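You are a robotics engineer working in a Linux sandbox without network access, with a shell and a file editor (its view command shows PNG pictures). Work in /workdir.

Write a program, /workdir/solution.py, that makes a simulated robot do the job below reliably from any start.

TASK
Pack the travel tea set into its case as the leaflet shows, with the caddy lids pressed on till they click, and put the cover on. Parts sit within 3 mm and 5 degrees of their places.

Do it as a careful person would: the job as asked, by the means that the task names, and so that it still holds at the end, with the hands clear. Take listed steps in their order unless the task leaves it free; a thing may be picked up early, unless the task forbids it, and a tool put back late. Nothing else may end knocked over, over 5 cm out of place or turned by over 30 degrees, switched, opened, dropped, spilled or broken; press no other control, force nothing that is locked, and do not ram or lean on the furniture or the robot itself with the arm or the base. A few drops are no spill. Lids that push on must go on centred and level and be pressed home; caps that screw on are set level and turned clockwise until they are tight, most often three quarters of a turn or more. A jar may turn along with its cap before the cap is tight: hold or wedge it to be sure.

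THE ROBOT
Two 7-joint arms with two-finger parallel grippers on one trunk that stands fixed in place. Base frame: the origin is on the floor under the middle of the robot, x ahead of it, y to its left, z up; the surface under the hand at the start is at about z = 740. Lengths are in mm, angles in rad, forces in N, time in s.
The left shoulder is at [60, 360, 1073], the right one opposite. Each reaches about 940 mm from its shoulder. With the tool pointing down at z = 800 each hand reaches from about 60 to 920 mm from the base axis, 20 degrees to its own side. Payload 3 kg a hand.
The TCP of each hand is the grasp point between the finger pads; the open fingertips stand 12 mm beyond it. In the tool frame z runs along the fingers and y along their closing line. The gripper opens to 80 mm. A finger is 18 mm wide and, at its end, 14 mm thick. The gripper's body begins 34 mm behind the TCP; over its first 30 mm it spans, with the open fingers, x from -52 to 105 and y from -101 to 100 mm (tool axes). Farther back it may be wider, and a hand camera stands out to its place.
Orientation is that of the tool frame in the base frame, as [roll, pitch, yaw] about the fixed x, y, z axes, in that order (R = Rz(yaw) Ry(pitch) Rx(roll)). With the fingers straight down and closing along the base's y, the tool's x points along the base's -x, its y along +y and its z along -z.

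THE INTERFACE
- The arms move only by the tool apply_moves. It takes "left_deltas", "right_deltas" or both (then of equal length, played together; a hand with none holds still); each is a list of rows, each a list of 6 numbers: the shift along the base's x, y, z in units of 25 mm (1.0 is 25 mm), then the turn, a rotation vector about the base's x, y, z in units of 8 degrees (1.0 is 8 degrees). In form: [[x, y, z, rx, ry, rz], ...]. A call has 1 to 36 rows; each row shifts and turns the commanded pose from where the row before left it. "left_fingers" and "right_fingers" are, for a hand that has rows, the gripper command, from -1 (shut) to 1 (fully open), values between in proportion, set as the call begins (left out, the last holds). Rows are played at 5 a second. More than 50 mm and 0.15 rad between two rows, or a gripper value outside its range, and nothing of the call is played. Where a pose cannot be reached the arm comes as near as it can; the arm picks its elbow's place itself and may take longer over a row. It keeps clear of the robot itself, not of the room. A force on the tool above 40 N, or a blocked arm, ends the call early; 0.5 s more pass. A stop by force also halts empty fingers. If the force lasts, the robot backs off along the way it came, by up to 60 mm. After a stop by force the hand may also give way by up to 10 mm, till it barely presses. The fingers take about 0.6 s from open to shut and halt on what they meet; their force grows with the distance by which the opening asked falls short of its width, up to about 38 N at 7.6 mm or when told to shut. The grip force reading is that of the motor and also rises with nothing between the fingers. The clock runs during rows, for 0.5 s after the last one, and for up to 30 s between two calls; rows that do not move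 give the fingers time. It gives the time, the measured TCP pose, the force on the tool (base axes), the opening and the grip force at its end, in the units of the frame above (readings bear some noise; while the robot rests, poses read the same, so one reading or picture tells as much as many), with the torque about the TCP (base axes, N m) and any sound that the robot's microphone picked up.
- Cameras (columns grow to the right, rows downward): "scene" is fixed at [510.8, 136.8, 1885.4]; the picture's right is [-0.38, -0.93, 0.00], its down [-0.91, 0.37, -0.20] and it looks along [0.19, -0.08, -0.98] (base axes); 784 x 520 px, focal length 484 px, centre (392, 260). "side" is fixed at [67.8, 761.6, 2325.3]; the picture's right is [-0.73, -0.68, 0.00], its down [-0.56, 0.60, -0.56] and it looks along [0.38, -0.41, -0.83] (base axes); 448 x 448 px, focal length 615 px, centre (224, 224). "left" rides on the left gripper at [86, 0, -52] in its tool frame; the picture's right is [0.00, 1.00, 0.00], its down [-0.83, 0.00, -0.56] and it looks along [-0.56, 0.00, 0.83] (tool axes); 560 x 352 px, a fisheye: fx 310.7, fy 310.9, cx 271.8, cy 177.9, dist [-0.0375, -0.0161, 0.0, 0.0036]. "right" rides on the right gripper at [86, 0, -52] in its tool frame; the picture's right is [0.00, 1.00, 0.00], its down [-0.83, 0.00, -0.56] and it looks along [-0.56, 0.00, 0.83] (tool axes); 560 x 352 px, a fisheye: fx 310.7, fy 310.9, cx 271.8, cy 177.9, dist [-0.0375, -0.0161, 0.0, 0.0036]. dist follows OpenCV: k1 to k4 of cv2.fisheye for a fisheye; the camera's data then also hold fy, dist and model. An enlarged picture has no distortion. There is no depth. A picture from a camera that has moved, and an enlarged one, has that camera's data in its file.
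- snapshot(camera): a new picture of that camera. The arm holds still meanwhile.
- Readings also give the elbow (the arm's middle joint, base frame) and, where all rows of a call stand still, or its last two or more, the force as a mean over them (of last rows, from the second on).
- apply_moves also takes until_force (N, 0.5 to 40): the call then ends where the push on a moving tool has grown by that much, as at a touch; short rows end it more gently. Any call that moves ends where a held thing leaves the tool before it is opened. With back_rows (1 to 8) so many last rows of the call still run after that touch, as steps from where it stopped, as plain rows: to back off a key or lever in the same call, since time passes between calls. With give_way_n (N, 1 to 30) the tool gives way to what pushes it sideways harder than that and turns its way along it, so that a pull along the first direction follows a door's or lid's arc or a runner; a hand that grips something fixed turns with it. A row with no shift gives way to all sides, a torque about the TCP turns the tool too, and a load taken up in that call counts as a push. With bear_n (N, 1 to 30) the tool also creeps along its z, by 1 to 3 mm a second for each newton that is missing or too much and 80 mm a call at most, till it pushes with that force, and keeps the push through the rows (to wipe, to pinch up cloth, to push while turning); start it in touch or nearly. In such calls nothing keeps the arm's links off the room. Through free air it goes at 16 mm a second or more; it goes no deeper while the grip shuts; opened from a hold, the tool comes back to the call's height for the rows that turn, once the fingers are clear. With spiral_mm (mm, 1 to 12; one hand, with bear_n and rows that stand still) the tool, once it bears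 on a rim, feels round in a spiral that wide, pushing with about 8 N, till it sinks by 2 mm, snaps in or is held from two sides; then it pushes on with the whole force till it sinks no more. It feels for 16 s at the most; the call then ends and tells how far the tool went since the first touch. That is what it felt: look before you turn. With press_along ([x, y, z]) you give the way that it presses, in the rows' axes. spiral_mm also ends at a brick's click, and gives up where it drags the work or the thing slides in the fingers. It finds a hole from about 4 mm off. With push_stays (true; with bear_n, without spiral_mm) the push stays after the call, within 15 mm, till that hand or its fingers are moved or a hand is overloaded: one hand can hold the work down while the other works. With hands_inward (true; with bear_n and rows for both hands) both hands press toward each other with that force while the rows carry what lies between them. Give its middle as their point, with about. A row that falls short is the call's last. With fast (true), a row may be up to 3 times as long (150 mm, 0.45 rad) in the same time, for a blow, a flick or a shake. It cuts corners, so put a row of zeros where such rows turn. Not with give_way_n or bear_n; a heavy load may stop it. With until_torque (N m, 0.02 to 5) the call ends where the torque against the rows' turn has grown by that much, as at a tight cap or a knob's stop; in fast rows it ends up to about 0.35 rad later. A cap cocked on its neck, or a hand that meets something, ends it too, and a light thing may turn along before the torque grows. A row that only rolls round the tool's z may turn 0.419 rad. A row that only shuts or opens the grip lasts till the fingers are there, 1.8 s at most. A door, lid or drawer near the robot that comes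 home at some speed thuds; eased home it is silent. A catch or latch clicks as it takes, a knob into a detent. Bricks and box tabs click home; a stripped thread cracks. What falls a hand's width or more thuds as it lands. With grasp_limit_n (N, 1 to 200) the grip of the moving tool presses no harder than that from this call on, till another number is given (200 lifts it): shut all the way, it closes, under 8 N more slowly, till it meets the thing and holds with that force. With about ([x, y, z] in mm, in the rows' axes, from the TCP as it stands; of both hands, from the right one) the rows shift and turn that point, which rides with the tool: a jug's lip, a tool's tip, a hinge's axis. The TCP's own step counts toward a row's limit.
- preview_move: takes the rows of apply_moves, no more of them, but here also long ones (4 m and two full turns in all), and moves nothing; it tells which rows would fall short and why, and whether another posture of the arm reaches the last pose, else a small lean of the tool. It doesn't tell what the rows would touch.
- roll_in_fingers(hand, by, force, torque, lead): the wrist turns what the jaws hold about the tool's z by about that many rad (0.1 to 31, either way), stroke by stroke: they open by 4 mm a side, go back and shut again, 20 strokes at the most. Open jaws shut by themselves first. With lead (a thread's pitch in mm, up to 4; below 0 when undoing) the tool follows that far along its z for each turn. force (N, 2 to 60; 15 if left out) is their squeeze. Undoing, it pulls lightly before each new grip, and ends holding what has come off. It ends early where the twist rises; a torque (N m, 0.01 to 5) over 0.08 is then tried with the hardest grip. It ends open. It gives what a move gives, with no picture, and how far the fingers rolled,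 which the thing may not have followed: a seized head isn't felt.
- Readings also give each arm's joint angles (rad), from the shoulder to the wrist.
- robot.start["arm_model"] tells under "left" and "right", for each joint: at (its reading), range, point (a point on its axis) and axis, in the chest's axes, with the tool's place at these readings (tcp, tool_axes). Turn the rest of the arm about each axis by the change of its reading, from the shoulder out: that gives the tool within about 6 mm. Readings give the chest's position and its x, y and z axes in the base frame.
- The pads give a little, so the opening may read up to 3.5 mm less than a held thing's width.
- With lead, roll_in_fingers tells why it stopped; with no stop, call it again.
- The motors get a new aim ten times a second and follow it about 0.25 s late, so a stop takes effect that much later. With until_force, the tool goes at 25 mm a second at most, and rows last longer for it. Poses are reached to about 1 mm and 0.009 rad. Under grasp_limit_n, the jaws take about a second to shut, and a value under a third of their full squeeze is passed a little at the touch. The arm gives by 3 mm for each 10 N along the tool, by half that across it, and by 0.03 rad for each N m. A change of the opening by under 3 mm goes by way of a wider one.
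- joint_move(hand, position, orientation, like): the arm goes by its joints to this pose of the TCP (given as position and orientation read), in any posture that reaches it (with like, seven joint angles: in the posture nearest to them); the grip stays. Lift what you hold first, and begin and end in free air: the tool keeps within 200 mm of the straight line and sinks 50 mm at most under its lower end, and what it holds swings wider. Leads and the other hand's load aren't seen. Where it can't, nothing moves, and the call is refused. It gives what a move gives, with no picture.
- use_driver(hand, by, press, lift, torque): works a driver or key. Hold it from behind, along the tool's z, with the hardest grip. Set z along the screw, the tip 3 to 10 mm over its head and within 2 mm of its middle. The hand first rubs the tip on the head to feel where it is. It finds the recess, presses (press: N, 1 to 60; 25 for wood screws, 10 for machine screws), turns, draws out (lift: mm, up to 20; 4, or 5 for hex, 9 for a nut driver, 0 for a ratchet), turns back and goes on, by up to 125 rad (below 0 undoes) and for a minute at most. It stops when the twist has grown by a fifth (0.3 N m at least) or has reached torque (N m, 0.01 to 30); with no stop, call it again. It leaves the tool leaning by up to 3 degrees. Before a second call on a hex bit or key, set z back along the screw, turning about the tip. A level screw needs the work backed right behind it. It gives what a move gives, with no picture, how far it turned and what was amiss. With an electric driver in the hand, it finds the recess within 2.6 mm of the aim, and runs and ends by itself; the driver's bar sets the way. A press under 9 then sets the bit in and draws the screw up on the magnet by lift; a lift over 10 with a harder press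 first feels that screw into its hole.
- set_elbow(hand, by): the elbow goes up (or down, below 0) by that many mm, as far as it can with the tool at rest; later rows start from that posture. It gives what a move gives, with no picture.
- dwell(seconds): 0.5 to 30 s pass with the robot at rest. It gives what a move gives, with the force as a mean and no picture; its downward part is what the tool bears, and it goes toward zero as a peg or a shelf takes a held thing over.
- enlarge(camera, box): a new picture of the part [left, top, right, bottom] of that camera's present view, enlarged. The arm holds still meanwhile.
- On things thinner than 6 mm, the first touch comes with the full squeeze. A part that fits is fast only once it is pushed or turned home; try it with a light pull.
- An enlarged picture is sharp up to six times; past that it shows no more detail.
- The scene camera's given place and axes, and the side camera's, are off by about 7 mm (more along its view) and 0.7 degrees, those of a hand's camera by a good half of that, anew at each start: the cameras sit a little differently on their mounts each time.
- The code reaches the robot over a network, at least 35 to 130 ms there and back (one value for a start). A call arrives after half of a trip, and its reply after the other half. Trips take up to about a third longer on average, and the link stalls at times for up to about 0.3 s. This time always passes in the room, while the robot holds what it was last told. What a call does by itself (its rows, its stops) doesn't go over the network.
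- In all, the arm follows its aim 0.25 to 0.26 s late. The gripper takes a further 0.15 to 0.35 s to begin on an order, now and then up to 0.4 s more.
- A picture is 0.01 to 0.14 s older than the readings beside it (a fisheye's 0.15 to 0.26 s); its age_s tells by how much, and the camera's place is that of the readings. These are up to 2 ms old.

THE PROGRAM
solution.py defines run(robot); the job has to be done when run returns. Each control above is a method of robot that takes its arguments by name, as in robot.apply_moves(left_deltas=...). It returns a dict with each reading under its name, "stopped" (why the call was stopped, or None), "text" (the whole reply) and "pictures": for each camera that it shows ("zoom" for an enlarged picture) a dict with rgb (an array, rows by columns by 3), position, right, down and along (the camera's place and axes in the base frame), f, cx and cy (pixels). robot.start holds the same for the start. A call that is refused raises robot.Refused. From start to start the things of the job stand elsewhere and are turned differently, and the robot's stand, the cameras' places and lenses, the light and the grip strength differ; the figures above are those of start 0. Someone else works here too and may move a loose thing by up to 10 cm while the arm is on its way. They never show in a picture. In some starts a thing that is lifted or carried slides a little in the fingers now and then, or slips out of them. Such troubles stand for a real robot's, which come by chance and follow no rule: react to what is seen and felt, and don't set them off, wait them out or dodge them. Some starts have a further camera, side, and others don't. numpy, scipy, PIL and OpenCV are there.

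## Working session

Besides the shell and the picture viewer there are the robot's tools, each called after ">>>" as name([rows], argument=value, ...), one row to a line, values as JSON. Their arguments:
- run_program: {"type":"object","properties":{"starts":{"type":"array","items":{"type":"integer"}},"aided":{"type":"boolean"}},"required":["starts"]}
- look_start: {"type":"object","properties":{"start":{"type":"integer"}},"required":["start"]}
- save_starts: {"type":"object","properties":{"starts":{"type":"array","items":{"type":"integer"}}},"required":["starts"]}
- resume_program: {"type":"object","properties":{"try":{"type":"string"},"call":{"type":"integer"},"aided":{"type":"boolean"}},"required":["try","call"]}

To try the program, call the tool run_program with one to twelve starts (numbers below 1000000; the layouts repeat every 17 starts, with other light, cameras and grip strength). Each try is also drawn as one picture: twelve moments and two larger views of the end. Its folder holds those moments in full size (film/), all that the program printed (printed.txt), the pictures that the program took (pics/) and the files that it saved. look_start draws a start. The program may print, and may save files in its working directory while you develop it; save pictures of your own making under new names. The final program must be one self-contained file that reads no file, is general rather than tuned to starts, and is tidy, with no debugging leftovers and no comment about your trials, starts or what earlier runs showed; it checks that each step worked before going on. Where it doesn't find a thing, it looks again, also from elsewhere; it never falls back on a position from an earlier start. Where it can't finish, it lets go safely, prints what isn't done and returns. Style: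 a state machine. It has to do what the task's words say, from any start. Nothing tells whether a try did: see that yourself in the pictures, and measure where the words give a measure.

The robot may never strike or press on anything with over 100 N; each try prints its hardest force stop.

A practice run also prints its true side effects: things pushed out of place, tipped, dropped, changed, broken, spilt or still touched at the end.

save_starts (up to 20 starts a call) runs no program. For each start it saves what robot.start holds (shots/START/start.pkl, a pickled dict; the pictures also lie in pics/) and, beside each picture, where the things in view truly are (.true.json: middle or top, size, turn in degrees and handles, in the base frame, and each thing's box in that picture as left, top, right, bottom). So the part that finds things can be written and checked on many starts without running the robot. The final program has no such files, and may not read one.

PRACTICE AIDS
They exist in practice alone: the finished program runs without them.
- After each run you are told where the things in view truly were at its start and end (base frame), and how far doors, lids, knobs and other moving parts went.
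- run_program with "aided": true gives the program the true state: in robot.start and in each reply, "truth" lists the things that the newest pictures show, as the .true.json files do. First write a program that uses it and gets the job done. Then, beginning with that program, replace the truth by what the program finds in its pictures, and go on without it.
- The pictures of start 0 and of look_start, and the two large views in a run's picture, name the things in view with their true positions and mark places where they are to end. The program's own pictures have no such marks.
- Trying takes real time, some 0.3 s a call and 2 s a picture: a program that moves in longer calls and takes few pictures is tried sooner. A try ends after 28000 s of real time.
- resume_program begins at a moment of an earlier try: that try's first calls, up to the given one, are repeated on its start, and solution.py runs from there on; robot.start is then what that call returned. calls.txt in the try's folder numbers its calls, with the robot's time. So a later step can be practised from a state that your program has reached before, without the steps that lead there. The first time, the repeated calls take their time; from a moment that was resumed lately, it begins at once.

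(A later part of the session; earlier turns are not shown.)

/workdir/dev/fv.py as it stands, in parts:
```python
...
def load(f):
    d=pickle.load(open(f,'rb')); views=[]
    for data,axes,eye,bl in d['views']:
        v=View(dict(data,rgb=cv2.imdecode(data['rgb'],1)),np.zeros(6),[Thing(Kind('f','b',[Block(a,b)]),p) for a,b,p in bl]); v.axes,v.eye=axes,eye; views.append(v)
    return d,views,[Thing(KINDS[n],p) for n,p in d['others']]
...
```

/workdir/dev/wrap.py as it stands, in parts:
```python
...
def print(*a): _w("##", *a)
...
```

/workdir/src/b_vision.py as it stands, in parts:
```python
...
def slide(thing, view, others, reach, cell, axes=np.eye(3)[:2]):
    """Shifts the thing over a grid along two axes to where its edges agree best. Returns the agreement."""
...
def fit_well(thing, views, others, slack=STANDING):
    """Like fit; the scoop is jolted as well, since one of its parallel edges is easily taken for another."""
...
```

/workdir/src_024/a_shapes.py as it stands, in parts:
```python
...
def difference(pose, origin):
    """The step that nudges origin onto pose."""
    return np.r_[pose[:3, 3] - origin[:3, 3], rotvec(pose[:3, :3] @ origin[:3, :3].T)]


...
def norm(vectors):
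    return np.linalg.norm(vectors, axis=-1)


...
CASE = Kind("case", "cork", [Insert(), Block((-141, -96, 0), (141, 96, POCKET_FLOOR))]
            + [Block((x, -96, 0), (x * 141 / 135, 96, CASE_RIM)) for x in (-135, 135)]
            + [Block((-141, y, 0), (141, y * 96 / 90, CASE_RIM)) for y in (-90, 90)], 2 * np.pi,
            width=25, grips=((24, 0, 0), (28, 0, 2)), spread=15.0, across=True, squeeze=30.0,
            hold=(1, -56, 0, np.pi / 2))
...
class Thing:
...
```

```bash
cd /workdir && sed -n 391,760p src/f_job.py
```

```text
        """A view from the idle hand of a place on the table, and of the cover over it."""
        foot = np.r_[point[:2], self.table]
        arm, middle = self.idle_arm, foot + UP * 50
        viewpoint = arm.viewpoint(middle, 420.0, tool_axes(-arm.side * 45 * DEG, -15 * DEG))
        if viewpoint is not None and norm(viewpoint[:3, 3] - arm.pose[:3, 3]) > 15:
            arm.swing(viewpoint, opening=FULL_OPENING, rest=2)
        return self.rig.look(arm.name, surroundings(foot, 175.0, 170.0))

    def views_of_case(self, arm, case, stands):
        """Pictures of the case; a stand is the hand's turn, tilt and lean, its aim aside and its distance."""
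        views = []
        for turn, tilt, lean, aside, distance in stands:
            axes = tool_axes(arm.bearing(case.position) - arm.side * turn * DEG, tilt * DEG, lean * DEG)
            pose = arm.viewpoint(case.position + UP * CASE_TOP + aside * axes[:, 1] * (1, 1, 0), distance, axes)
            if pose is not None:
                arm.swing(pose, opening=FULL_OPENING, rest=2)
                views.append(self.rig.look(arm.name, case.middle + 1.2 * (case.skin() - case.middle)))
        return views

    def touch_cork(self, arm, case):
        """The height of the table, from a touch on the nearest corner of the case's cork."""
        corners = carry(case.pose, np.array([(x, y, CASE_TOP) for x in (-122, 122) for y in (-78, 78)]))
        point = corners[norm(corners - arm.shoulder).argmin()]
        for tilt in np.arange(0, -25, -6) * DEG:
            pose = make_pose(point + UP * (FINGERTIP[2] + 10), tool_axes(arm.bearing(point), tilt))
            if arm.reaches(pose, 8):
                break
        arm.move(shifted(arm.drawn_in(pose, 760), UP * 130), shifted(pose, UP * 90), pose, opening=0.0)
        touched = arm.play([shifted(pose, -UP * 16)], 1.3, until_force=4.0)
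        height = carry(arm.pose, finger_points(0.0))[:, 2].min() - CASE_TOP
        if not touched or abs(height - case.position[2]) > 5:
            raise Trouble("the cork is not where it was seen")
        return height

    def examine(self, kind, site, guesses):
        """Looks at a site from several sides for a thing of the kind, however it lies. Returns whether it is there."""
        arm, views = self.nearest_arm(site), [self.search.view.part(surroundings(site - UP * 40, 200.0, 100.0))]
        self.park(*(other for other in self.rig.arms if other is not arm))
        for turn, tilt in np.array([(-40, 0), (20, 28), (90, 0)]) * DEG:
            viewpoint = arm.viewpoint(site, 260.0, tool_axes(arm.bearing(site) - arm.side * turn, tilt))
            if viewpoint is not None:
                arm.swing(viewpoint, opening=FULL_OPENING, rest=2)
                views.append(self.rig.look(arm.name, surroundings(site - UP * 40, 90.0, 90.0)))
        places = [self.case.pose @ upright(*slot.place) for slot in self.slots]
        guesses = guesses + [place for place in places if norm(place[:2, 3] - site[:2]) < 50]
        return self.note(find_fallen(kind, site, views, self.others(), self.table, guesses))

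    def note(self, thing):
        """Adds what was found, if anything, to the loose things. Returns whether there was something."""
        if thing and self.stands_on_table(thing):
            thing.pose = upright(*thing.middle[:2], self.table, yaw_of(thing.pose))
        self.loose += [thing] if thing else []
        return bool(thing)

    def overview(self):
        """Two pictures of the case's contents, from opposite sides."""
        self.park(*self.rig.arms[1:])
        views = self.views_of_case(self.rig.arms[0], self.case, ((160, 18, 0, 0, 240), (10, 0, 0, 0, 270)))
        if not self.refit(self.case, views):
            raise Trouble("the case is not where it was")
        return views

    def look_in_stacks(self):
        """Looks for a missing cup in the packed ones: one that has dropped into another is easily taken for it."""
        cups = [slot.thing for slot in self.topmost() if slot.kind is CUP]
        views = self.overview() if cups and CUP in self.missing() else []
        for cup in cups:
            if CUP in self.missing():
                stack = [other for other in self.packed() if norm(other.position - cup.position) < 15]
                top = fit_from([cup.pose, shifted(cup.pose, UP * NESTING)], CUP, views, self.others(*stack), FREE)
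                if top.match > 0.5 and top.middle[2] - cup.middle[2] > 0.6 * NESTING:
                    self.note(top)

    def look_for_missing(self):
        """Searches the table from the hands' cameras for what the scene camera did not show."""
        for arm in self.rig.arms if self.missing() else ():
            self.park(*(other for other in self.rig.arms if other is not arm))
            for target in np.array([(720, 380, 0), (900, 340, 0), (850, 60, 0)]) * (1, arm.side, 0) + UP * self.table:
                viewpoint = arm.viewpoint(target, 380.0, tool_axes(arm.bearing(target), 15 * DEG))
                if self.missing() and viewpoint is not None:
                    arm.swing(viewpoint, rest=2)
                    view = self.rig.look(arm.name, surroundings(target, 230.0, 60.0))
                    self.loose += Search(view, self.table).find(self.missing(), self.others())

    # ---- the states

    def calibrate(self):
        """Finds the case, and on it the table's height and the corrections of the cameras' mounts."""
        self.park(*self.rig.arms)
        scene = View(self.rig.call("snapshot", camera="scene")["pictures"]["scene"], self.rig.mounts["scene"])
        guesses = Search(scene, self.table).guesses(CASE)
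        if not guesses:
            raise Trouble("the case is not in sight")
        case, mounts = Thing(CASE, guesses[0]), self.rig.mounts
        for arm in self.rig.arms:
            views = self.views_of_case(arm, case, ((-40, -8, 0, 0, 280), (10, 0, -22, -110, 270), (10, 0, 22, 110, 270),
                                                   (90, 0, 14 * arm.side, 0, 260), (160, 18, 0, 0, 230)))
            for height_is_known in (False, True) if arm is self.rig.arms[0] else (True,):
                slack = [30, 30, 1e-6 if height_is_known else 5, 1e-6, 1e-6, 0.1]
                mount, misfit = calibrate(views, case, [], mounts[arm.name], slack)
                if misfit > 1.0 or len(views) < 3:
                    raise Trouble(f"the {arm.name} camera's views of the case do not agree")
                if not height_is_known:
                    self.table = case.pose[2, 3] = self.touch_cork(arm, case)
            mounts[arm.name] = mount
            self.park(arm)
        view = self.rig.panorama(case.middle + 1.3 * (case.skin() - case.middle))
        mounts["scene"], misfit = calibrate([view], case, [], mounts["scene"], np.full(6, 1e-6))
        if misfit > 1.0:
            raise Trouble("the scene camera's view of the case does not agree")
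        self.case = case
        return State.SURVEY

    def survey(self):
        """Finds the case, and the things that stand on the table."""
        self.park(*self.rig.arms)
        view = self.rig.panorama(workspace_grid(self.table, 20.0).reshape(-1, 3))
        untouched = [thing for thing in self.loose if not self.plan or thing is not self.plan.thing]
        self.search, self.loose = Search(view, self.table), []
        self.find_case_again(self.search)
        self.loose = self.search.find(self.missing(), self.others())
        if self.first_image is None:
            self.first_image, untouched = view.image, self.loose
            self.table_top = cv2.convexHull(np.float32([thing.position[:2] for thing in self.others()]))
        self.newcomers = [thing for thing in self.loose
                          if all(norm(thing.position - old.position) > 4 for old in untouched)]
        return State.LOCATE if self.newcomers or self.missing() else State.CHOOSE

    def locate(self):
        """Looks closely at what has turned up in a new place, and for what is missing: it may have fallen over."""
        for thing in self.newcomers:
            self.loose.remove(thing)
            if thing.kind is not COVER:
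                self.examine(thing.kind, thing.middle, [thing.pose])
        if COVER in self.missing() and self.note(find_cover(self.search)):
            self.inspected &= self.misfit(self.slots[-1], self.loose[-1]) < 5
        for kind in self.missing():
            for site in strange_sites(kind, self.search, self.first_image, self.others()):
                if self.examine(kind, site, []):
                    break
        self.look_in_stacks()
        self.look_for_missing()
        return State.CHOOSE

    def choose(self):
        """Plans a move: of what has fallen, or the easiest of the leaflet's next step, or one that makes way."""
        waiting, self.slot, self.plan = self.open_slots(), None, None
        self.patience -= 1
        if not waiting or self.exhausted():
            return State.FINISH
        due = list({slot.kind: slot for slot in reversed(waiting) if slot.step == waiting[0].step}.values())[::-1]
        pairs = [(thing, next(slot for slot in waiting if slot.kind is thing.kind)) for thing in self.loose
                 if not self.stands_on_table(thing)][:1]
        if waiting[0].kind is COVER and not self.inspected:
            if not pairs:
                return State.INSPECT
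            due = []
        if not pairs and not self.missing():
            self.plan = self.case_plan() or self.early_plan()
        pairs = pairs or [(thing, slot) for slot in due for thing in self.candidates(slot)[:2]]
        if not pairs:
            raise Trouble(f"the {due[0].name} is not in sight")
        if not self.plan:
            self.plan, self.slot = self.best_move(pairs, due)
        return State.APPROACH

    def approach(self):
        """Hovers over the thing and measures where it is."""
        arm, thing = self.arm, self.plan.thing
        self.park(self.idle_arm)
        self.travel(arm, self.over(thing, thing.pose @ self.plan.grasp, 45), self.plan.opening)
        view, before = self.look_at(thing, 20.0), thing.pose
        if thing.kind in (TEAPOT, PITCHER) and self.stands_on_table(thing):
            orient(thing, view, self.others(thing), 8)
        if not self.refit(thing, [view], 8.0, 4.0):
            raise Trouble(f"the {thing.kind.name} is not where it was")
        if norm(difference(thing.pose, before)[3:]) > 8 * DEG:
            return State.CHOOSE
        return {Manner.DRAG: State.DRAG, Manner.PUSH: State.PUSH}.get(self.plan.manner, State.GRASP)

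    def grasp(self):
        """Comes down and takes hold of the thing."""
        arm, thing, plan = self.arm, self.plan.thing, self.plan
        self.come_down()
        plan.pick, plan.grasp, self.held = arm.pose, inverse(thing.pose) @ arm.pose, thing
        if plan.manner is Manner.HOOK:
            arm.grip(2 * np.sqrt(thing.kind.mouth[0] ** 2 - 7 ** 2) - 26, 6)
            return State.TUG
        arm.grip(0.0, 6, grasp_limit_n=thing.kind.squeeze)
        width = arm.width
        if not (self.is_holding() and (thing.toppled or -6 < width - thing.kind.width < 3.5)):
            self.let_go()
            raise Trouble(f"the fingers closed to {width:.0f} mm on the {thing.kind.name}")
        return State.CARRY if plan.manner is Manner.LIFT else State.TUG

    def tug(self):
        """Slides a thing that the fingers reach only by its near side."""
        arm, thing = self.arm, self.held
        stopped = arm.play([shifted(self.plan.goal, UP / 2) @ self.plan.grasp], 6.0, until_force=12.0)
        moved = arm.pose @ inverse(self.plan.grasp)
        self.place(thing, upright(*moved[:2, 3], self.table, yaw_of(moved)))
        if stopped:
            self.let_go()
            raise Trouble(f"the {thing.kind.name} did not slide freely")
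        return State.RELEASE

    def drag(self):
        """Presses the shut fingers on the cover's top and draws it nearer."""
        arm, cover = self.arm, self.plan.thing
        touch, pull = cover.pose @ self.plan.grasp, self.plan.goal[:3, 3] - cover.position
        arm.move(shifted(touch, UP * 16))
        if not arm.play([shifted(touch, -UP * 4)], 3.0, until_force=4.0):
            raise Trouble("the cover's top is not where it was seen")
        count = int(norm(pull) / 5) + 1
        arm.apply([np.r_[pull / count, 0, 0, 0] / ROW_UNITS] * count, bear_n=14.0, press_along=[0, 0, -1])
        arm.move(shifted(arm.pose, UP * 60))
        return State.SURVEY

    def push(self):
        """Pushes a thing into the open."""
        arm, way = self.arm, self.plan.goal[:3, 3] - self.plan.thing.position
        self.come_down()
        arm.play([shifted(arm.pose, way)], 4.0, until_force=8.0)
        arm.move(shifted(arm.pose, -8 * unit(way)), shifted(arm.pose, UP * 70 - 8 * unit(way)), stride=20.0)
        return State.SURVEY

    def carry(self):
        """Brings the thing over its place, and measures both."""
        arm, thing, goal = self.arm, self.held, self.destination()
        self.travel(arm, self.raised(goal, 30, 20) if thing.kind is COVER else self.raised(goal, 8, 14))
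        height = arm.pose[2, 3] - goal[2, 3] + 10
        view = self.watch(goal[:3, 3]) if thing.kind is COVER else self.look_around(goal[:3, 3], 85.0, height)
        self.plan.attempts += 1
        thing.pose = arm.pose @ inverse(self.plan.grasp)
        give, pads = 0.0 if thing.kind is COVER else 1.2, arm.pose[:3, [0, 2]].T
        there = self.refit(thing, [view], 4.0, give)
        if not there or thing.match < 0.6:
            there = self.refit(thing, [view], 16.0, give, pads)
        if not (there and self.is_holding()):
            raise Trouble(f"the {thing.kind.name} is not in the fingers as it was")
        self.plan.grasp = inverse(thing.pose) @ arm.pose
        if self.slot and not self.refit(self.case, [view]):
            raise Trouble("the case is not where it was")
        if self.slot and self.slot.host:
            host, axes = self.slot.host.thing, self.slot.host.thing.pose[:3, :3]
            self.refit(host, [view], 2.0)
            host.pose = make_pose(host.position, axes)
        return State.SEAT

    def seat(self):
        """Lowers the thing until it sits; on a rim, it feels for the opening."""
        arm, thing, goal = self.arm, self.held, self.destination()
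        foot = inverse(self.plan.grasp)[:3, 3]

        def short():
            return carry(arm.pose, foot)[2] - goal[2, 3]

        def lower(to):
            return arm.play([shifted(arm.pose, UP * (to - short()))], 5.0, until_force=6.0)

        if self.slot:
            if arm.play([self.raised(goal, 3, 3)], 16.0, until_force=8.0):
                raise Trouble(f"the {thing.kind.name} met something over its place")
            arm.trim(self.raised(goal, 3, 3), foot, turn=(0.25 if thing.kind is COVER else 0.9) * DEG)
            if self.slot.play and not lower(3.0):
                arm.trim(shifted(goal, UP * 3) @ self.plan.grasp, foot, turn=2 * DEG, tries=2)
        else:
            arm.move(self.raised(goal, 8, 14))
        lower(-2.5 if self.slot else -5.0)
        self.clicked = bool(self.rig.readings["heard"])
        allowed = 2.2 if self.slot and thing.kind is not CADDY_LID else 6.5
        if short() > allowed and self.slot and self.is_holding():
            arm.apply(np.zeros((2, 6)), bear_n=9.0, spiral_mm=3.0, press_along=[0, 0, -1])
            self.clicked = bool(self.rig.readings["heard"])
        if short() > allowed:
            raise Trouble(f"the {thing.kind.name} stopped {short():.0f} mm short of its place")
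        thing.pose = goal
        return State.RELEASE

    def release(self):
        self.let_go()
        if lean_of(self.plan.goal) > DEG:
            return State.SURVEY
        return State.PRESS if self.slot and self.slot.kind is CADDY_LID and not self.clicked else State.VERIFY

    def press(self):
        """Presses a caddy lid home with the shut fingers."""
        arm, lid = self.arm, self.plan.thing
        home = make_pose(carry(lid.pose, UP * lid.kind.height) + FINGERTIP, tool_axes(arm.split(arm.pose)[3]))
        arm.move(shifted(home, UP * 14), opening=0.0, rest=3)
        arm.trim(shifted(home, UP * 14), FINGERTIP, 0.7)
        arm.play([shifted(arm.pose, -UP * 29)], 2.0, until_force=36.0)
        clicked, left = self.rig.readings["heard"], arm.pose[2, 3] - home[2, 3]
        arm.move(shifted(home, UP * 45), opening=60.0, rest=2)
        if not clicked and left > 2.0:
            raise Trouble("the caddy lid did not click")
        return State.VERIFY

    def verify(self):
        """Looks whether the thing sits in its place; one that is off stays loose and is set anew."""
        thing, slot = self.plan.thing, self.slot
        margin = max(75.0 - thing.kind.radius, 20.0)
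        view = self.watch(thing.position) if thing.kind is COVER else self.look_at(thing, margin)
        if slot and thing.kind is not COVER:
            self.refit(self.case, [view])
        if not self.refit(thing, [view], 4.0 if self.plan.manner is Manner.LIFT else 12.0, 2.0):
            raise Trouble(f"the {thing.kind.name} is not where it was put")
        if not slot:
            return State.CHOOSE
        if self.misfit(slot, thing) > (1.0 if thing.kind in (CADDY_LID, COVER) else 0.8) and slot.corrections < 2:
            slot.corrections += 1
        else:
            self.loose.remove(thing)
            slot.thing, self.patience = thing, PATIENCE
        return State.CHOOSE

    def inspect(self):
        """Looks over the contents before the cover hides them; what has left its place is packed again."""
        views, self.inspected = self.overview(), True
        for slot in self.topmost():
            there = self.refit(slot.thing, views, 3.0, 2.0)
            if not there or self.misfit(slot, slot.thing) > 1 and slot.corrections < 2:
                self.loose += [slot.thing] if there else []
                slot.thing, self.inspected = None, False
                slot.corrections += 1
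        if self.missing():
            raise Trouble("not in the case: " + ", ".join(kind.name for kind in self.missing()))
        return State.CHOOSE

    def recover(self):
        """Tries once more to seat what is still held, or else puts it back; frees an empty hand."""
        if self.held and self.plan.manner is not Manner.LIFT:
            self.let_go()
        if self.is_holding():
            return State.CARRY if self.plan.attempts < 2 and self.patience > 1 else State.PUT_BACK
        self.held = None
        for arm in self.rig.arms:
            if arm.pose[2, 3] < HIGH - 20:
                arm.move(shifted(arm.pose, UP * 60), stride=20.0)
        return State.SURVEY if self.case else State.CALIBRATE

    def put_back(self):
        """Sets the held thing down where it was taken."""
        self.travel(self.arm, shifted(self.plan.pick, UP * 25))
        self.arm.play([shifted(self.plan.pick, -UP * 4)], 5.0, until_force=6.0)
        self.held.pose = self.arm.pose @ inverse(self.plan.grasp)
        self.let_go()
        return State.SURVEY

    def finish(self):
        """Leaves the hands empty and clear."""
        if self.is_holding():
            self.put_back()
        self.park(*self.rig.arms)
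        return State.DONE


def run(robot):
    Job(robot).run()
```

```bash
cd /workdir && cat mk.sh dev/wrap.py dev/lib.py dev/cal.py tmp/c1.py tmp/fk.py tmp/ed.py; ls dev runs | head -80
```

```text
#!/bin/bash
cd /workdir; cat src/*.py ${1:+dev/$1.py} ${2:+dev/$2.py} > solution.py; python -m py_compile solution.py && wc -l solution.py


# ======================= DEV WRAPPER (not part of the final program)
import os, time as _time, pickle as _pickle, traceback as _tb, builtins as _bi
np.set_printoptions(precision=1, suppress=True, linewidth=200)
_log = open("log.txt", "w", buffering=1)
def _w(*a): _bi.print(*a, file=_log)
def print(*a): _w("##", *a)
_D = dict(n=0, truth=None, job=None, fits=0)
_call = Rig.call; _T0 = _time.time()
def _c(self, control, **k):
    if _time.time() - _T0 > _D.get("cap", 95) * 60: raise SystemError("DEV TIME CAP")
    r = _call(self, control, **k); _D["n"] += 1
    if r.get("truth"):
        _D["truth"] = r["truth"]; _open_truth.write(repr((_D["n"], r["truth"])) + "\n")
        if k.get("camera") == "scene" and control == "snapshot":
            for x in r["truth"]:
                c = np.array(x.get("centre", x.get("top", (0, 0, 0))), float); old = _D.setdefault("seen", {}).setdefault(x["name"], [])
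                if _D["n"] > 4 and old and min(norm(c - o) for o in old) > 5 and not (_D["job"] and _D["job"].case and overlaps(Thing(CUP, upright(*c)), [_D["job"].case]) and x["name"] != "tea case"): _w("  TRUTH new place", x["name"], c)
                old.append(c)
    if control not in ("enlarge", "snapshot"):
        for a in self.arms:
            if f"{a.name}_deltas" in k or k.get("hand") == a.name:
                rows = np.array(k.get(f"{a.name}_deltas", np.zeros((1, 6))))
                o = {x: v for x, v in k.items() if "deltas" not in x}
                snd = [l for l in r["text"].split("\n") if "sound" in l.lower() or "heard" in l.lower() or "micro" in l.lower()]
                _w(f"  c{_D['n']} t{r['t']:.1f} {a.name[0]} n{len(rows)} d{rows.sum(0)[:3]*25} -> {a.pose[:3,3]} ytl{a.split(a.pose)[3:]/DEG} F{np.array(a.reading('contact_force'))} w{a.width} g{a.reading('gripper_force')}", o or "", (r["stopped"] or "").replace("stopped in ", "STOP ")[:70], snd or "")
                if "spiral_mm" in k: print("spiral")
                extra = [l for l in r["text"].split("\n") if l.strip() and not l.startswith(("left", "right", "chest", "t:", "truth"))]
                if extra: _open_text.write(f"--- c{_D['n']} {a.reading('joint angles')}\n" + "\n".join(extra)[:900] + "\n")
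                if extra and not r["stopped"] and not snd: _w("    TEXT", " | ".join(extra)[:200])
    for cam, data in r.get("pictures", {}).items(): data["call"] = _D["n"]
    return r
_open_truth = open("truth.txt", "w", buffering=1)
_open_text = open("texts.txt", "w", buffering=1)
Rig.call = _c
_refit = Job.refit
def _rf(self, thing, views, *a, **k):
    before = thing.pose.copy(); others = self.others(thing)
    state = dict(kind=thing.kind.name, pose=before, others=[(o.kind.name, o.pose.copy()) for o in others], args=a, kw=k,
                 views=[(dict(v.data, rgb=cv2.imencode(".png", v.data["rgb"])[1]), v.axes, v.eye, [(b.kind.solids[0].low, b.kind.solids[0].high, b.pose) for b in v.blockers]) for v in views])
    ok = _refit(self, thing, views, *a, **k); d = difference(thing.pose, before); _D["fits"] += 1
    state.update(ok=ok, after=thing.pose.copy()); tag = f"f{_D['fits']:03d}_{_D.get('state','')}_{thing.kind.name.replace(' ','_')}"
    _pickle.dump(state, open(tag + ".pkl", "wb"))
    _w(f"  {tag} c{views[0].data.get('call')} ok={ok} m{thing.match:.2f} at{thing.position} yaw{yaw_of(thing.pose)/DEG:.2f} lean{lean_of(thing.pose)/DEG:.1f} moved{d[:3]} {d[3:]/DEG}")
    return ok
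Job.refit = _rf
_ff = find_fallen
def find_fallen(kind, site, views, known, table, places):
    t0 = _time.process_time(); r = _ff(kind, site, views, known, table, places); tag = f"e{_D['n']:03d}_{kind.name.replace(' ','_')}"
    _pickle.dump(dict(kind=kind.name, site=site, table=table, places=places, others=[(o.kind.name, o.pose.copy()) for o in known], pose=r and r.pose.copy(), truth=_D["truth"],
        views=[(dict(v.data, rgb=cv2.imencode(".png", v.data["rgb"])[1]), v.axes, v.eye, [(b.kind.solids[0].low, b.kind.solids[0].high, b.pose) for b in v.blockers]) for v in views]), open(tag + ".pkl", "wb"))
    _w(f"  FOUND {tag} site{site} ->", r and f"{r.middle} lean{lean_of(r.pose)/DEG:.0f} m{r.match:.2f}", f"cpu{_time.process_time()-t0:.0f}"); return r
_fc = find_cover
def find_cover(search):
    r = _fc(search); _w("  FOUND cover", r and f"{r.middle} yaw{yaw_of(r.pose)/DEG:.1f} lean{lean_of(r.pose)/DEG:.1f} m{r.match:.2f}"); return r
def _dump(self, name):
    if self.case: _pickle.dump(dict(table=self.table, top=self.table_top, mounts=self.rig.mounts, case=self.case.pose, loose=[(t.kind.name, t.pose) for t in self.loose],
        packed=[s.thing.pose if s.thing else None for s in self.slots]), open(f"s{_D['n']:03d}_{name}.pkl", "wb"))
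_pan = Rig.panorama
def _pn(self, *a, **k):
    v = _pan(self, *a, **k); _pickle.dump((dict(v.data, rgb=cv2.imencode(".png", v.data["rgb"])[1]), self.mounts["scene"]), open(f"p{_D['n']:03d}.pkl", "wb")); return v
Rig.panorama = _pn
def _state(name):
    f = getattr(Job, name)
    def g(self):
        _D["state"] = name; _D["job"] = self; t = _time.process_time()
        _w(f"{name.upper()} {self.slot.name if self.slot else ''}")
        if name == "grasp" and _D["truth"] and not os.environ.get("NOSNAP"): self.rig.call("snapshot", camera="scene")
        if name == "survey" or name == "recover": _dump(self, name)
        r = f(self)
        if name == "choose" and self.plan and r is not State.FINISH:
            _w(f"  plan {self.plan.arm.name} {self.plan.thing.kind.name} at{self.plan.thing.position} to{self.plan.goal[:3,3]} lean{lean_of(self.plan.thing.pose)/DEG:.0f}>{lean_of(self.plan.goal)/DEG:.0f} cost{self.plan.cost:.1f} {self.plan.manner.name} grasp{self.plan.grasp[:3,3]} open{self.plan.opening} cpu{_time.process_time()-t:.1f}")
        if name == "calibrate": _w("  case", self.case.position.round(2).tolist(), yaw_of(self.case.pose)/DEG, {k: np.r_[v[:3], v[3:]/DEG].round(2).tolist() for k, v in self.rig.mounts.items()})
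        if name == "survey": _w("  " + "; ".join(f"{t.kind.name} {t.position} {yaw_of(t.pose)/DEG:.0f} m{t.match:.2f}" for t in self.loose))
        if name in ("verify", "inspect"): _dump(self, name)
        if name == "verify" and self.slot:
            m = inverse(self.case.pose @ upright(*self.slot.place)) @ self.plan.thing.pose
            print(self.slot.name, m[:3, 3], round(lean_of(m) / DEG, 1), round(yaw_of(m) / DEG, 1), f"m{self.plan.thing.match:.2f}", "" if self.slot.thing else "CORRECT")
        if name == "inspect": print("inspect", self.inspected, [f"{s.name[:9]} {self.misfit(s, s.thing):.2f}" for s in self.topmost()])
        if name == "locate": _w("  LOCATED missing", [k.name for k in self.missing()], "odd", [(t.kind.name, t.position, round(lean_of(t.pose)/DEG)) for t in self.loose if not self.stands_on_table(t)])
        return r
    setattr(Job, name, g)
for _s in State:
    if _s is not State.DONE: _state(_s.name.lower())
def run(robot):
    _pickle.dump({k: v for k, v in robot.start.items()}, open("start.pkl", "wb"))
    try: Job(robot).run()
    except Exception:
        _w(_tb.format_exc()); _bi.print(_tb.format_exc()[-700:])
# fit viewer: python dev/fv.py OUT COLS SIZE files...   (overlay of 'after' pose; red=before)
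import sys,pickle,os,glob,time
exec(''.join(open(f).read() for f in sorted(glob.glob('/workdir/src/*.py'))))
np.set_printoptions(precision=2,suppress=True,linewidth=170)
KINDS={k.name:k for k in list(globals().values()) if isinstance(k,Kind)}
def load(f):
    d=pickle.load(open(f,'rb')); views=[]
    for data,axes,eye,bl in d['views']:
        v=View(dict(data,rgb=cv2.imdecode(data['rgb'],1)),np.zeros(6),[Thing(Kind('f','b',[Block(a,b)]),p) for a,b,p in bl]); v.axes,v.eye=axes,eye; views.append(v)
    return d,views,[Thing(KINDS[n],p) for n,p in d['others']]
def draw(v,things,others,size,crop=True,label=''):
    im=v.data['rgb']; pp=np.vstack([v.project(t.skin()) for t,_ in things]); lo=np.clip(pp.min(0)-25,0,v.size-30) if crop else np.zeros(2); hi=np.clip(pp.max(0)+25,lo+20,v.size) if crop else v.size
    k=size/(hi-lo).max(); out=cv2.warpAffine(im,np.array([[k,0,-k*lo[0]],[0,k,-k*lo[1]]]),(size,size),flags=cv2.INTER_CUBIC)
    for t,c in things:
        for p in v.outline(t,others)[1]: cv2.circle(out,tuple(np.rint((p-lo)*k).astype(int)),1,c,-1)
    cv2.putText(out,label,(3,12),0,.4,(255,255,0)); return out
def grid(ims,cols,out):
    ims=ims+[ims[0]*0]*(-len(ims)%cols); cv2.imwrite(out,np.vstack([np.hstack(ims[i:i+cols]) for i in range(0,len(ims),cols)])[...,::-1])
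import ast
NAMES={'small teapot':TEAPOT,'tall infuser':INFUSER,'small teapot lid':TEAPOT_LID,'tea pitcher':PITCHER,'shallow strainer':STRAINER,'tasting cup':CUP,'red tea caddy':RED_CADDY,'blue tea caddy':BLUE_CADDY,'tea scoop':SCOOP,'case cover':COVER}
def pano(run,i=1):
    f=sorted(glob.glob(f'/workdir/runs/{run}/p[0-9]*.pkl'))[i]; data,mount=pickle.load(open(f,'rb'))
    s=pickle.load(open(sorted(glob.glob(f'/workdir/runs/{run}/s*_survey.pkl'))[0],'rb'))
    return View(dict(data,rgb=cv2.imdecode(data['rgb'],1)),mount),s
# replay of calibration pictures
exec(open('/workdir/dev/st.py').read())
import json
def zooms(run,first,n):
    fs=sorted(glob.glob(f'/workdir/runs/{run}/pics/*_zoom.json'))[first:first+n]; out=[]
    for f in fs:
        d={k:np.array(v) if isinstance(v,list) else v for k,v in json.load(open(f)).items()}; d['rgb']=cv2.imread(f[:-4]+'png')[...,::-1].copy(); out.append(d)
    return out
def hand_views(run,cam,first,n=5):
    s=pickle.load(open(f'/workdir/runs/{run}/start.pkl','rb')); p=s['pictures'][cam]
    cp=lambda d: make_pose(d['position'],np.array([d['right'],d['down'],d['along']]).T)
    tool0=make_pose(s[cam+'_position'],Rotation.from_euler('xyz',s[cam+'_orientation']).as_matrix()); rel=inverse(cp(p))@tool0
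    return [View(d,np.zeros(6),[hand_part(b,cp(d)@rel) for b in fingers(80)+HAND_BODY[:1]]) for d in zooms(run,first,n)]
def final(run):
    return pickle.load(open(sorted(glob.glob(f'/workdir/runs/{run}/s*_survey.pkl'))[0],'rb'))
exec(open('/workdir/dev/cal.py').read())
ims=[]
for run,first in (('025_start102',5),('025_start102',15),('025_start107',5)):
    s=final(run); views=hand_views(run,'right',first); print(run,views[0].size)
    for v in views:
        seen=Thing(CASE,s['case']); swivel(seen,v,[],np.arange(-4.5,4.6,1.5)*DEG,48,3.0); p1=seen.pose
        m=fit(seen,[v],[],FREE,(5,3,2,1.2,.8,.8)); print('  ',difference(p1,s['case'])[:3],round(m,2),seen.edges_seen,difference(seen.pose,s['case'])*[1,1,1,57,57,57])
        ims.append(draw(v,[(seen,(255,0,255))],[],380))
    print(calibrate(views,Thing(CASE,s['case']),[],np.zeros(6),[30,30,1e-6,1e-6,1e-6,.1]))
grid(ims,5,'/workdir/tmp/a.png')
exec(open('/workdir/dev/st.py').read())
S=pickle.load(open('/workdir/runs/025_start102/start.pkl','rb'))
def chain(m,q):
    R=np.eye(3); t=np.zeros(3); pts=[]; axs=[]
    for i in range(7):
        a=unit(np.array(m['axis'][i])); p=np.array(m['point'][i]); pts.append(R@p+t+[0,0,1073]); axs.append(R@a); Ri=rot(a*(q[i]-m['at'][i]))
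        t=t+R@(p-Ri@p); R=R@Ri
    return np.array(pts),np.array(axs),make_pose(R@m['tcp']+t+[0,0,1073],R@np.array(m['tool_axes']).T)
if __name__=='__main__':
    np.set_printoptions(precision=0)
    P,A,T=chain(S['arm_model']['right'],[-2.354, -1.522, 2.044, 1.222, 0.815, 0.614, -2.26]); print(P,T[:3,3]); print((A*100))
    job=state('025_start102','s545_recover.pkl' if os.path.exists('/workdir/runs/025_start102/s545_recover.pkl') else os.path.basename(sorted(glob.glob('/workdir/runs/025_start102/s5*_recover.pkl'))[0]))
    print(job.rig.arms[1].posture(T)); print([(t.kind.name,t.position) for t in job.others()])
    for h in('left','right'): print(S[h+'_joint angles'],S['arm_model'][h]['range'])
def sub(f,*pairs):
    p=f'/workdir/src/{f}.py'; s=open(p).read()
    for a,b in zip(pairs[::2],pairs[1::2]):
        assert s.count(a)==1,(f,s.count(a),a)
        s=s.replace(a,b)
    open(p,'w').write(s)
dev:
cal.py
calib0.py
calib1.py
calib2.py
chk_posture.py
col.py
drop.py
drv1.py
drv2.py
drv3.py
drv4.py
drv5.py
drv6.py
drv7.py
drv8.py
drvR.py
fk0.py
fv.py
lg.sh
lib.py
mont.py
p1.py
probe_lib.py
rect.py
rect2.py
st.py
sv.py
t1.py
t10.py
t11.py
t12.py
t2.py
t3.py
t4.py
t5.py
t6.py
t7.py
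t8.py
t9.py
tune.py
vis0.py
wrap.py

runs:
002_start1
003_start1
004_start1
005_start0
005_start1
005_start2
005_start3
005_start4
005_start5
005_start6
005_start7
005_start8
006_start1
007_start1
008_start1
009_start0
009_start1
009_start2
010_start2
010_start6
011_start0
011_start2
012_start2
013_start0
013_start1
013_start2
014_start1
014_start3
014_start4
015_start0
016_start0
017_start17
017_start18
017_start19
017_start20
```

```bash
cd /workdir && cat dev/st.py dev/fv.py; cat > tmp/r1.py <<'E'
exec(open('/workdir/dev/st.py').read())
# all case refits of batch 025: near vs far
for f in sorted(glob.glob('/workdir/runs/025_*/f*_case.pkl')):
    d,views,others=load(f); reach=d['args'][0] if d['args'] else 4.0
    near,far=Thing(CASE,d['pose']),Thing(CASE,d['pose'])
    slide(far,views[0],others,reach,max(.5,reach/8))
    a,b=fit_well(near,views,others),fit_well(far,views,others)
    dn,df=difference(near.pose,d['pose']),difference(far.pose,d['pose'])
    if norm(dn[:2])>0.9 or norm(df[:2])>0.9: print(f[14:],near.edges_seen,round(a,2),dn[[0,1,5]]*[1,1,57],round(b,2),df[[0,1,5]]*[1,1,57])
E
python tmp/r1.py; python dev/fv.py tmp/a.png 2 700 runs/025_start101/f113_carry_case.pkl runs/025_start100/f109_carry_case.pkl
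```

```text
# job from a state pickle
exec(open('/workdir/dev/lib.py').read())
def state(run,name):
    class R: start=pickle.load(open(f'/workdir/runs/{run}/start.pkl','rb')); Refused=ValueError
    job=Job(R); s=pickle.load(open(f'/workdir/runs/{run}/{name}','rb'))
    job.table, job.table_top = s["table"], s["top"]; job.rig.mounts.update(s["mounts"]); job.case = Thing(CASE, s["case"])
    job.loose = [Thing(KINDS[n], p) for n, p in s["loose"]]
    for sl, p in zip(job.slots, s["packed"]): sl.thing = None if p is None else Thing(sl.kind, p)
    return job
# fit viewer: python dev/fv.py OUT COLS SIZE files...   (overlay of 'after' pose; red=before)
import sys,pickle,os,glob,time
exec(''.join(open(f).read() for f in sorted(glob.glob('/workdir/src/*.py'))))
np.set_printoptions(precision=2,suppress=True,linewidth=170)
KINDS={k.name:k for k in list(globals().values()) if isinstance(k,Kind)}
def load(f):
    d=pickle.load(open(f,'rb')); views=[]
    for data,axes,eye,bl in d['views']:
        v=View(dict(data,rgb=cv2.imdecode(data['rgb'],1)),np.zeros(6),[Thing(Kind('f','b',[Block(a,b)]),p) for a,b,p in bl]); v.axes,v.eye=axes,eye; views.append(v)
    return d,views,[Thing(KINDS[n],p) for n,p in d['others']]
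def draw(v,things,others,size,crop=True,label=''):
    im=v.data['rgb']; pp=np.vstack([v.project(t.skin()) for t,_ in things]); lo=np.clip(pp.min(0)-25,0,v.size-30) if crop else np.zeros(2); hi=np.clip(pp.max(0)+25,lo+20,v.size) if crop else v.size
    k=size/(hi-lo).max(); out=cv2.warpAffine(im,np.array([[k,0,-k*lo[0]],[0,k,-k*lo[1]]]),(size,size),flags=cv2.INTER_CUBIC)
    for t,c in things:
        for p in v.outline(t,others)[1]: cv2.circle(out,tuple(np.rint((p-lo)*k).astype(int)),1,c,-1)
    cv2.putText(out,label,(3,12),0,.4,(255,255,0)); return out
def grid(ims,cols,out):
    ims=ims+[ims[0]*0]*(-len(ims)%cols); cv2.imwrite(out,np.vstack([np.hstack(ims[i:i+cols]) for i in range(0,len(ims),cols)])[...,::-1])
if __name__=='__main__':
    ims=[]
    for f in sys.argv[4:]:
        d,views,others=load(f); k=KINDS[d['kind']]
        ims.append(draw(views[0],[(Thing(k,d['after']),(255,0,255) if d['ok'] else (255,0,0))],others,int(sys.argv[3]),not os.environ.get('FULL'),os.path.basename(f)[:-4]))
    grid(ims,int(sys.argv[2]),sys.argv[1])
025_start100/f009_carry_case.pkl 247 0.95 [-0.85  0.92 -0.27] 0.95 [-0.84  0.92 -0.27]
025_start100/f015_verify_case.pkl 244 0.84 [ 0.31  0.86 -0.02] 0.84 [ 0.31  0.85 -0.02]
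025_start100/f019_carry_case.pkl 296 0.86 [-0.96 -0.46  0.21] 0.86 [-0.96 -0.46  0.21]
025_start100/f020_verify_case.pkl 231 0.69 [ 0.46 -0.63 -0.2 ] 0.81 [ 1.34 -0.29  0.14]
025_start100/f024_carry_case.pkl 248 0.89 [-0.48  0.76 -0.26] 0.89 [-0.49  0.74 -0.25]
025_start100/f032_verify_case.pkl 236 0.88 [ 0.37  0.89 -0.08] 0.89 [ 0.37  0.89 -0.08]
025_start100/f036_carry_case.pkl 222 0.79 [-0.52 -0.8   0.14] 0.81 [-0.57 -1.2   0.08]
025_start100/f038_verify_case.pkl 184 0.93 [ 0.55  0.68 -0.06] 0.92 [ 0.59  0.7  -0.09]
025_start100/f042_carry_case.pkl 177 0.93 [-0.38 -1.18  0.2 ] 0.93 [-0.38 -1.18  0.2 ]
025_start100/f047_carry_case.pkl 181 0.79 [ 0.87 -0.95 -0.  ] 0.8 [ 0.92 -0.95  0.01]
025_start100/f048_verify_case.pkl 182 0.81 [-1.   -0.65 -0.16] 0.78 [-1.01 -0.69 -0.16]
025_start100/f058_carry_case.pkl 147 0.78 [ 0.72 -0.55 -0.05] 0.78 [ 0.78 -0.54  0.02]
025_start100/f064_carry_case.pkl 96 0.63 [ 0.19 -0.13  0.07] 0.8 [0.77 0.62 0.09]
025_start100/f065_verify_case.pkl 134 0.77 [-0.31 -0.9   0.15] 0.79 [-0.4 -0.9  0.1]
025_start100/f073_verify_case.pkl 98 0.82 [ 0.56 -1.12  0.04] 0.83 [ 0.58 -1.17  0.05]
025_start100/f077_carry_case.pkl 126 0.77 [-0.46  0.24  0.18] 0.81 [-0.46  0.8   0.08]
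025_start100/f094_carry_case.pkl 113 0.84 [0.33 0.93 0.06] 0.85 [0.33 0.93 0.05]
025_start100/f098_inspect_case.pkl 436 0.88 [-0.91  1.16 -0.31] 0.88 [-0.91  1.16 -0.31]
025_start100/f109_carry_case.pkl 135 0.65 [-0.14 -0.12  0.33] 0.71 [-3.57 -2.75  0.25]
025_start100/f113_carry_case.pkl 142 0.43 [-0.8  -0.18 -0.02] 0.68 [ 3.25  2.96 -0.2 ]
025_start101/f011_carry_case.pkl 248 0.94 [-0.23  0.93  0.01] 0.94 [-0.24  0.93  0.01]
025_start101/f022_verify_case.pkl 146 0.72 [ 0.54  1.39 -0.05] 0.71 [ 0.56  1.4  -0.03]
025_start101/f027_carry_case.pkl 233 0.82 [-0.81 -0.45 -0.08] 0.82 [-0.83 -0.46 -0.07]
025_start101/f039_carry_case.pkl 251 0.74 [-0.28 -0.31 -0.16] 0.78 [-0.4  -0.92 -0.19]
025_start101/f041_verify_case.pkl 197 0.93 [ 0.86  0.9  -0.03] 0.93 [ 0.87  0.89 -0.04]
025_start101/f055_carry_case.pkl 211 0.79 [-0.33  0.21  0.14] 0.84 [-0.54 -1.94  0.16]
025_start101/f057_verify_case.pkl 266 0.62 [-0.05  0.09 -0.08] 0.9 [ 0.11  2.24 -0.09]
025_start101/f082_verify_case.pkl 86 0.83 [ 0.3  -0.9   0.01] 0.82 [ 0.32 -0.91  0.02]
025_start101/f086_carry_case.pkl 134 0.67 [ 0.33 -0.26 -0.15] 0.74 [-0.6   0.94  0.06]
025_start101/f113_carry_case.pkl 142 0.5 [-0.36 -0.57  0.27] 0.65 [-3.59 -3.7   0.03]
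025_start101/f116_survey_case.pkl 249 0.43 [ 0.82  1.34 -0.04] 0.82 [3.9  3.53 0.  ]
025_start101/f128_carry_case.pkl 138 0.49 [ 0.01 -0.28  0.12] 0.64 [-3.36 -3.41  0.01]
025_start101/f131_survey_case.pkl 256 0.42 [ 0.59  1.09 -0.01] 0.82 [ 3.72  3.26 -0.  ]
025_start101/f143_carry_case.pkl 139 0.48 [-0.03 -0.45  0.18] 0.62 [-3.31 -3.55  0.04]
025_start101/f146_survey_case.pkl 255 0.43 [ 0.64  1.33 -0.04] 0.82 [ 3.74  3.51 -0.01]
025_start101/f158_carry_case.pkl 139 0.47 [ 0.03 -0.3   0.14] 0.65 [-3.49 -3.32  0.05]
025_start101/f159_survey_case.pkl 259 0.43 [ 0.6   1.2  -0.04] 0.82 [3.7  3.38 0.  ]
025_start102/f005_verify_case.pkl 224 0.46 [ 0.63 -1.89  0.28] 0.48 [ 0.8  -1.88  0.31]
025_start102/f009_carry_case.pkl 249 0.97 [-2.26  1.3  -0.23] 0.97 [-2.26  1.3  -0.22]
025_start102/f020_verify_case.pkl 137 0.9 [ 0.64  1.   -0.26] 0.89 [ 0.69  0.99 -0.27]
025_start102/f038_verify_case.pkl 224 0.93 [ 0.38  0.88 -0.  ] 0.93 [0.38 0.88 0.  ]
025_start102/f042_carry_case.pkl 201 0.79 [-0.22 -1.22  0.35] 0.8 [-0.22 -1.23  0.34]
025_start102/f047_carry_case.pkl 186 0.79 [ 0.76 -0.82  0.02] 0.79 [ 0.77 -0.81  0.03]
025_start102/f052_carry_case.pkl 248 0.67 [-1.06 -1.18  0.02] 0.67 [-1.06 -1.17  0.02]
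025_start102/f054_verify_case.pkl 122 0.5 [ 1.15  0.59 -0.08] 0.48 [1.25 0.71 0.22]
025_start102/f058_carry_case.pkl 149 0.33 [ 0.29  0.7  -0.04] 0.67 [-3.64 -2.14  0.74]
025_start102/f061_carry_case.pkl 138 0.71 [ 0.54 -0.05 -0.63] 0.65 [1.65 0.19 0.05]
025_start102/f063_survey_case.pkl 336 0.35 [-0.06 -0.27 -0.1 ] 0.9 [ 2.97  4.02 -0.06]
025_start102/f066_carry_case.pkl 244 0.58 [-1.13 -0.03  0.05] 0.66 [-1.18 -2.18  0.01]
025_start102/f068_verify_case.pkl 123 0.51 [ 0.99  0.49 -0.02] 0.51 [1.09 0.57 0.27]
025_start102/f072_carry_case.pkl 179 0.81 [-1.12  1.59  0.09] 0.81 [-1.13  1.58  0.08]
025_start102/f078_carry_case.pkl 215 0.79 [ 0.81 -1.25 -0.11] 0.8 [ 0.82 -1.25 -0.11]
025_start102/f091_carry_case.pkl 117 0.67 [ 1.08  0.2  -0.31] 0.77 [0.72 0.87 0.  ]
025_start102/f101_verify_case.pkl 103 0.5 [ 0.18 -0.97  0.22] 0.63 [ 0.48 -2.41  0.43]
025_start102/f105_carry_case.pkl 158 0.56 [-0.29 -0.09  0.  ] 0.63 [1.2  1.47 0.16]
025_start102/f117_carry_case.pkl 98 0.64 [ 0.47 -1.03  0.53] 0.54 [ 0.72 -1.65 -0.38]
025_start102/f119_verify_case.pkl 92 0.61 [-0.68 -1.18 -0.25] 0.6 [-0.68 -1.17 -0.24]
025_start102/f121_inspect_case.pkl 445 0.87 [-1.46  2.01 -0.62] 0.87 [-1.46  2.01 -0.62]
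025_start103/f020_verify_case.pkl 114 0.88 [ 0.6  -0.75  0.23] 0.88 [ 0.6  -0.75  0.23]
025_start103/f031_carry_case.pkl 263 0.89 [-0.79 -0.43  0.06] 0.89 [-0.8  -0.42  0.07]
025_start103/f043_carry_case.pkl 175 0.88 [ 0.65 -0.73 -0.19] 0.88 [ 0.65 -0.73 -0.19]
025_start103/f048_carry_case.pkl 149 0.83 [-0.71  0.12  0.1 ] 0.83 [-0.67 -2.8   0.04]
025_start103/f059_carry_case.pkl 174 0.88 [ 0.42 -1.8   0.04] 0.88 [ 0.42 -1.81  0.03]
025_start103/f061_verify_case.pkl 212 0.65 [-0.05 -0.12 -0.06] 0.83 [-0.01  1.5  -0.06]
025_start103/f102_carry_case.pkl 146 0.73 [ 0.36 -0.06 -0.05] 0.65 [-3.46 -3.17 -0.19]
025_start104/f049_carry_case.pkl 157 0.7 [0.15 0.89 0.59] 0.71 [0.22 0.91 0.6 ]
025_start104/f050_verify_case.pkl 186 0.9 [ 0.45 -1.11 -0.67] 0.9 [ 0.45 -1.11 -0.67]
025_start104/f054_carry_case.pkl 220 0.97 [-1.06 -0.21  0.13] 0.97 [-1.06 -0.21  0.13]
025_start106/f042_carry_case.pkl 150 0.94 [-0.03 -1.31  0.08] 0.93 [-0.03 -1.32  0.08]
025_start106/f052_carry_case.pkl 180 0.94 [-0.94 -1.06  0.13] 0.94 [-0.95 -1.06  0.13]
025_start106/f058_carry_case.pkl 159 0.88 [1.02 0.15 0.03] 0.88 [1.02 0.15 0.02]
025_start106/f105_carry_case.pkl 147 0.73 [ 0.47 -0.92  0.  ] 0.73 [ 0.46 -0.89  0.01]
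025_start107/f054_carry_case.pkl 160 0.94 [-1.24 -0.25  0.09] 0.94 [-1.23 -0.24  0.1 ]
025_start107/f056_verify_case.pkl 226 0.65 [ 1.18  0.22 -0.36] 0.8 [ 1.2   0.61 -0.09]
025_start107/f093_inspect_case.pkl 429 0.93 [-0.92  0.52 -0.2 ] 0.94 [-0.92  0.52 -0.2 ]
025_start107/f104_carry_case.pkl 137 0.83 [ 0.41 -1.42  0.22] 0.69 [-4.24 -2.14  0.15]
025_start108/f005_verify_case.pkl 224 0.95 [-0.15 -1.01 -0.02] 0.95 [-0.15 -1.01 -0.02]
025_start108/f038_carry_case.pkl 248 0.9 [-0.27 -0.92  0.07] 0.91 [-0.28 -0.91  0.07]
025_start108/f040_verify_case.pkl 187 0.97 [0.07 0.91 0.02] 0.96 [0.08 0.91 0.01]
025_start108/f044_carry_case.pkl 194 0.83 [ 0.55 -0.76  0.09] 0.83 [ 0.53 -0.74  0.11]
025_start108/f049_carry_case.pkl 155 0.73 [-0.65  0.32  0.11] 0.76 [-0.89 -2.72  0.11]
025_start108/f050_verify_case.pkl 268 0.63 [ 0.2   0.07 -0.11] 0.87 [ 0.39  2.46 -0.12]
025_start108/f054_carry_case.pkl 216 0.87 [-0.36 -2.07  0.09] 0.87 [-0.36 -2.07  0.09]
025_start108/f056_verify_case.pkl 266 0.62 [-0.15 -0.25 -0.07] 0.86 [ 0.07  2.05 -0.09]
025_start108/f060_carry_case.pkl 208 0.98 [ 1.05 -0.84  0.01] 0.98 [ 1.05 -0.84  0.01]
025_start108/f066_carry_case.pkl 113 0.94 [0.07 1.16 0.  ] 0.95 [0.06 1.16 0.  ]
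025_start108/f071_carry_case.pkl 132 0.82 [-0.03  0.96  0.02] 0.82 [-0.03  0.96  0.03]
025_start108/f103_carry_case.pkl 136 0.61 [-0.2   0.26  0.27] 0.62 [-0.36 -3.52  0.13]
025_start110/f024_carry_case.pkl 237 0.93 [-1.13  0.17  0.06] 0.93 [-1.13  0.16  0.06]
025_start110/f032_verify_case.pkl 197 0.77 [ 0.15  0.93 -0.1 ] 0.78 [ 0.15  0.93 -0.1 ]
025_start110/f036_carry_case.pkl 204 0.96 [-0.49 -0.91  0.14] 0.96 [-0.48 -0.93  0.15]
025_start110/f042_carry_case.pkl 212 0.83 [ 0.97  0.05 -0.01] 0.83 [ 0.96  0.05 -0.01]
025_start110/f047_carry_case.pkl 156 0.88 [-0.61  0.24  0.01] 0.72 [-0.36 -3.59 -0.01]
025_start110/f058_carry_case.pkl 157 0.9 [ 0.26  0.54 -0.03] 0.73 [ 0.55 -2.82 -0.03]
025_start110/f101_carry_case.pkl 151 0.8 [-0.57 -0.16  0.24] 0.62 [-4.67 -3.39  0.1 ]
025_start111/f015_verify_case.pkl 247 0.9 [-0.34  0.97 -0.12] 0.9 [-0.34  0.97 -0.12]
025_start111/f024_carry_case.pkl 239 0.98 [-0.27 -0.99 -0.13] 0.98 [-0.27 -0.99 -0.14]
025_start111/f038_verify_case.pkl 170 0.7 [ 0.32  1.11 -0.37] 0.7 [ 0.32  1.1  -0.37]
025_start111/f042_carry_case.pkl 191 0.94 [-0.6  -1.26  0.17] 0.94 [-0.59 -1.26  0.17]
025_start111/f052_carry_case.pkl 227 0.81 [-0.49  1.27  0.63] 0.79 [-0.5   1.37  0.63]
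025_start111/f054_verify_case.pkl 133 0.78 [ 1.01 -1.38 -0.74] 0.79 [ 0.99 -1.38 -0.73]
025_start111/f103_carry_case.pkl 134 0.61 [-0.28 -0.07 -0.01] 0.63 [-4.73 -2.43 -0.08]
```

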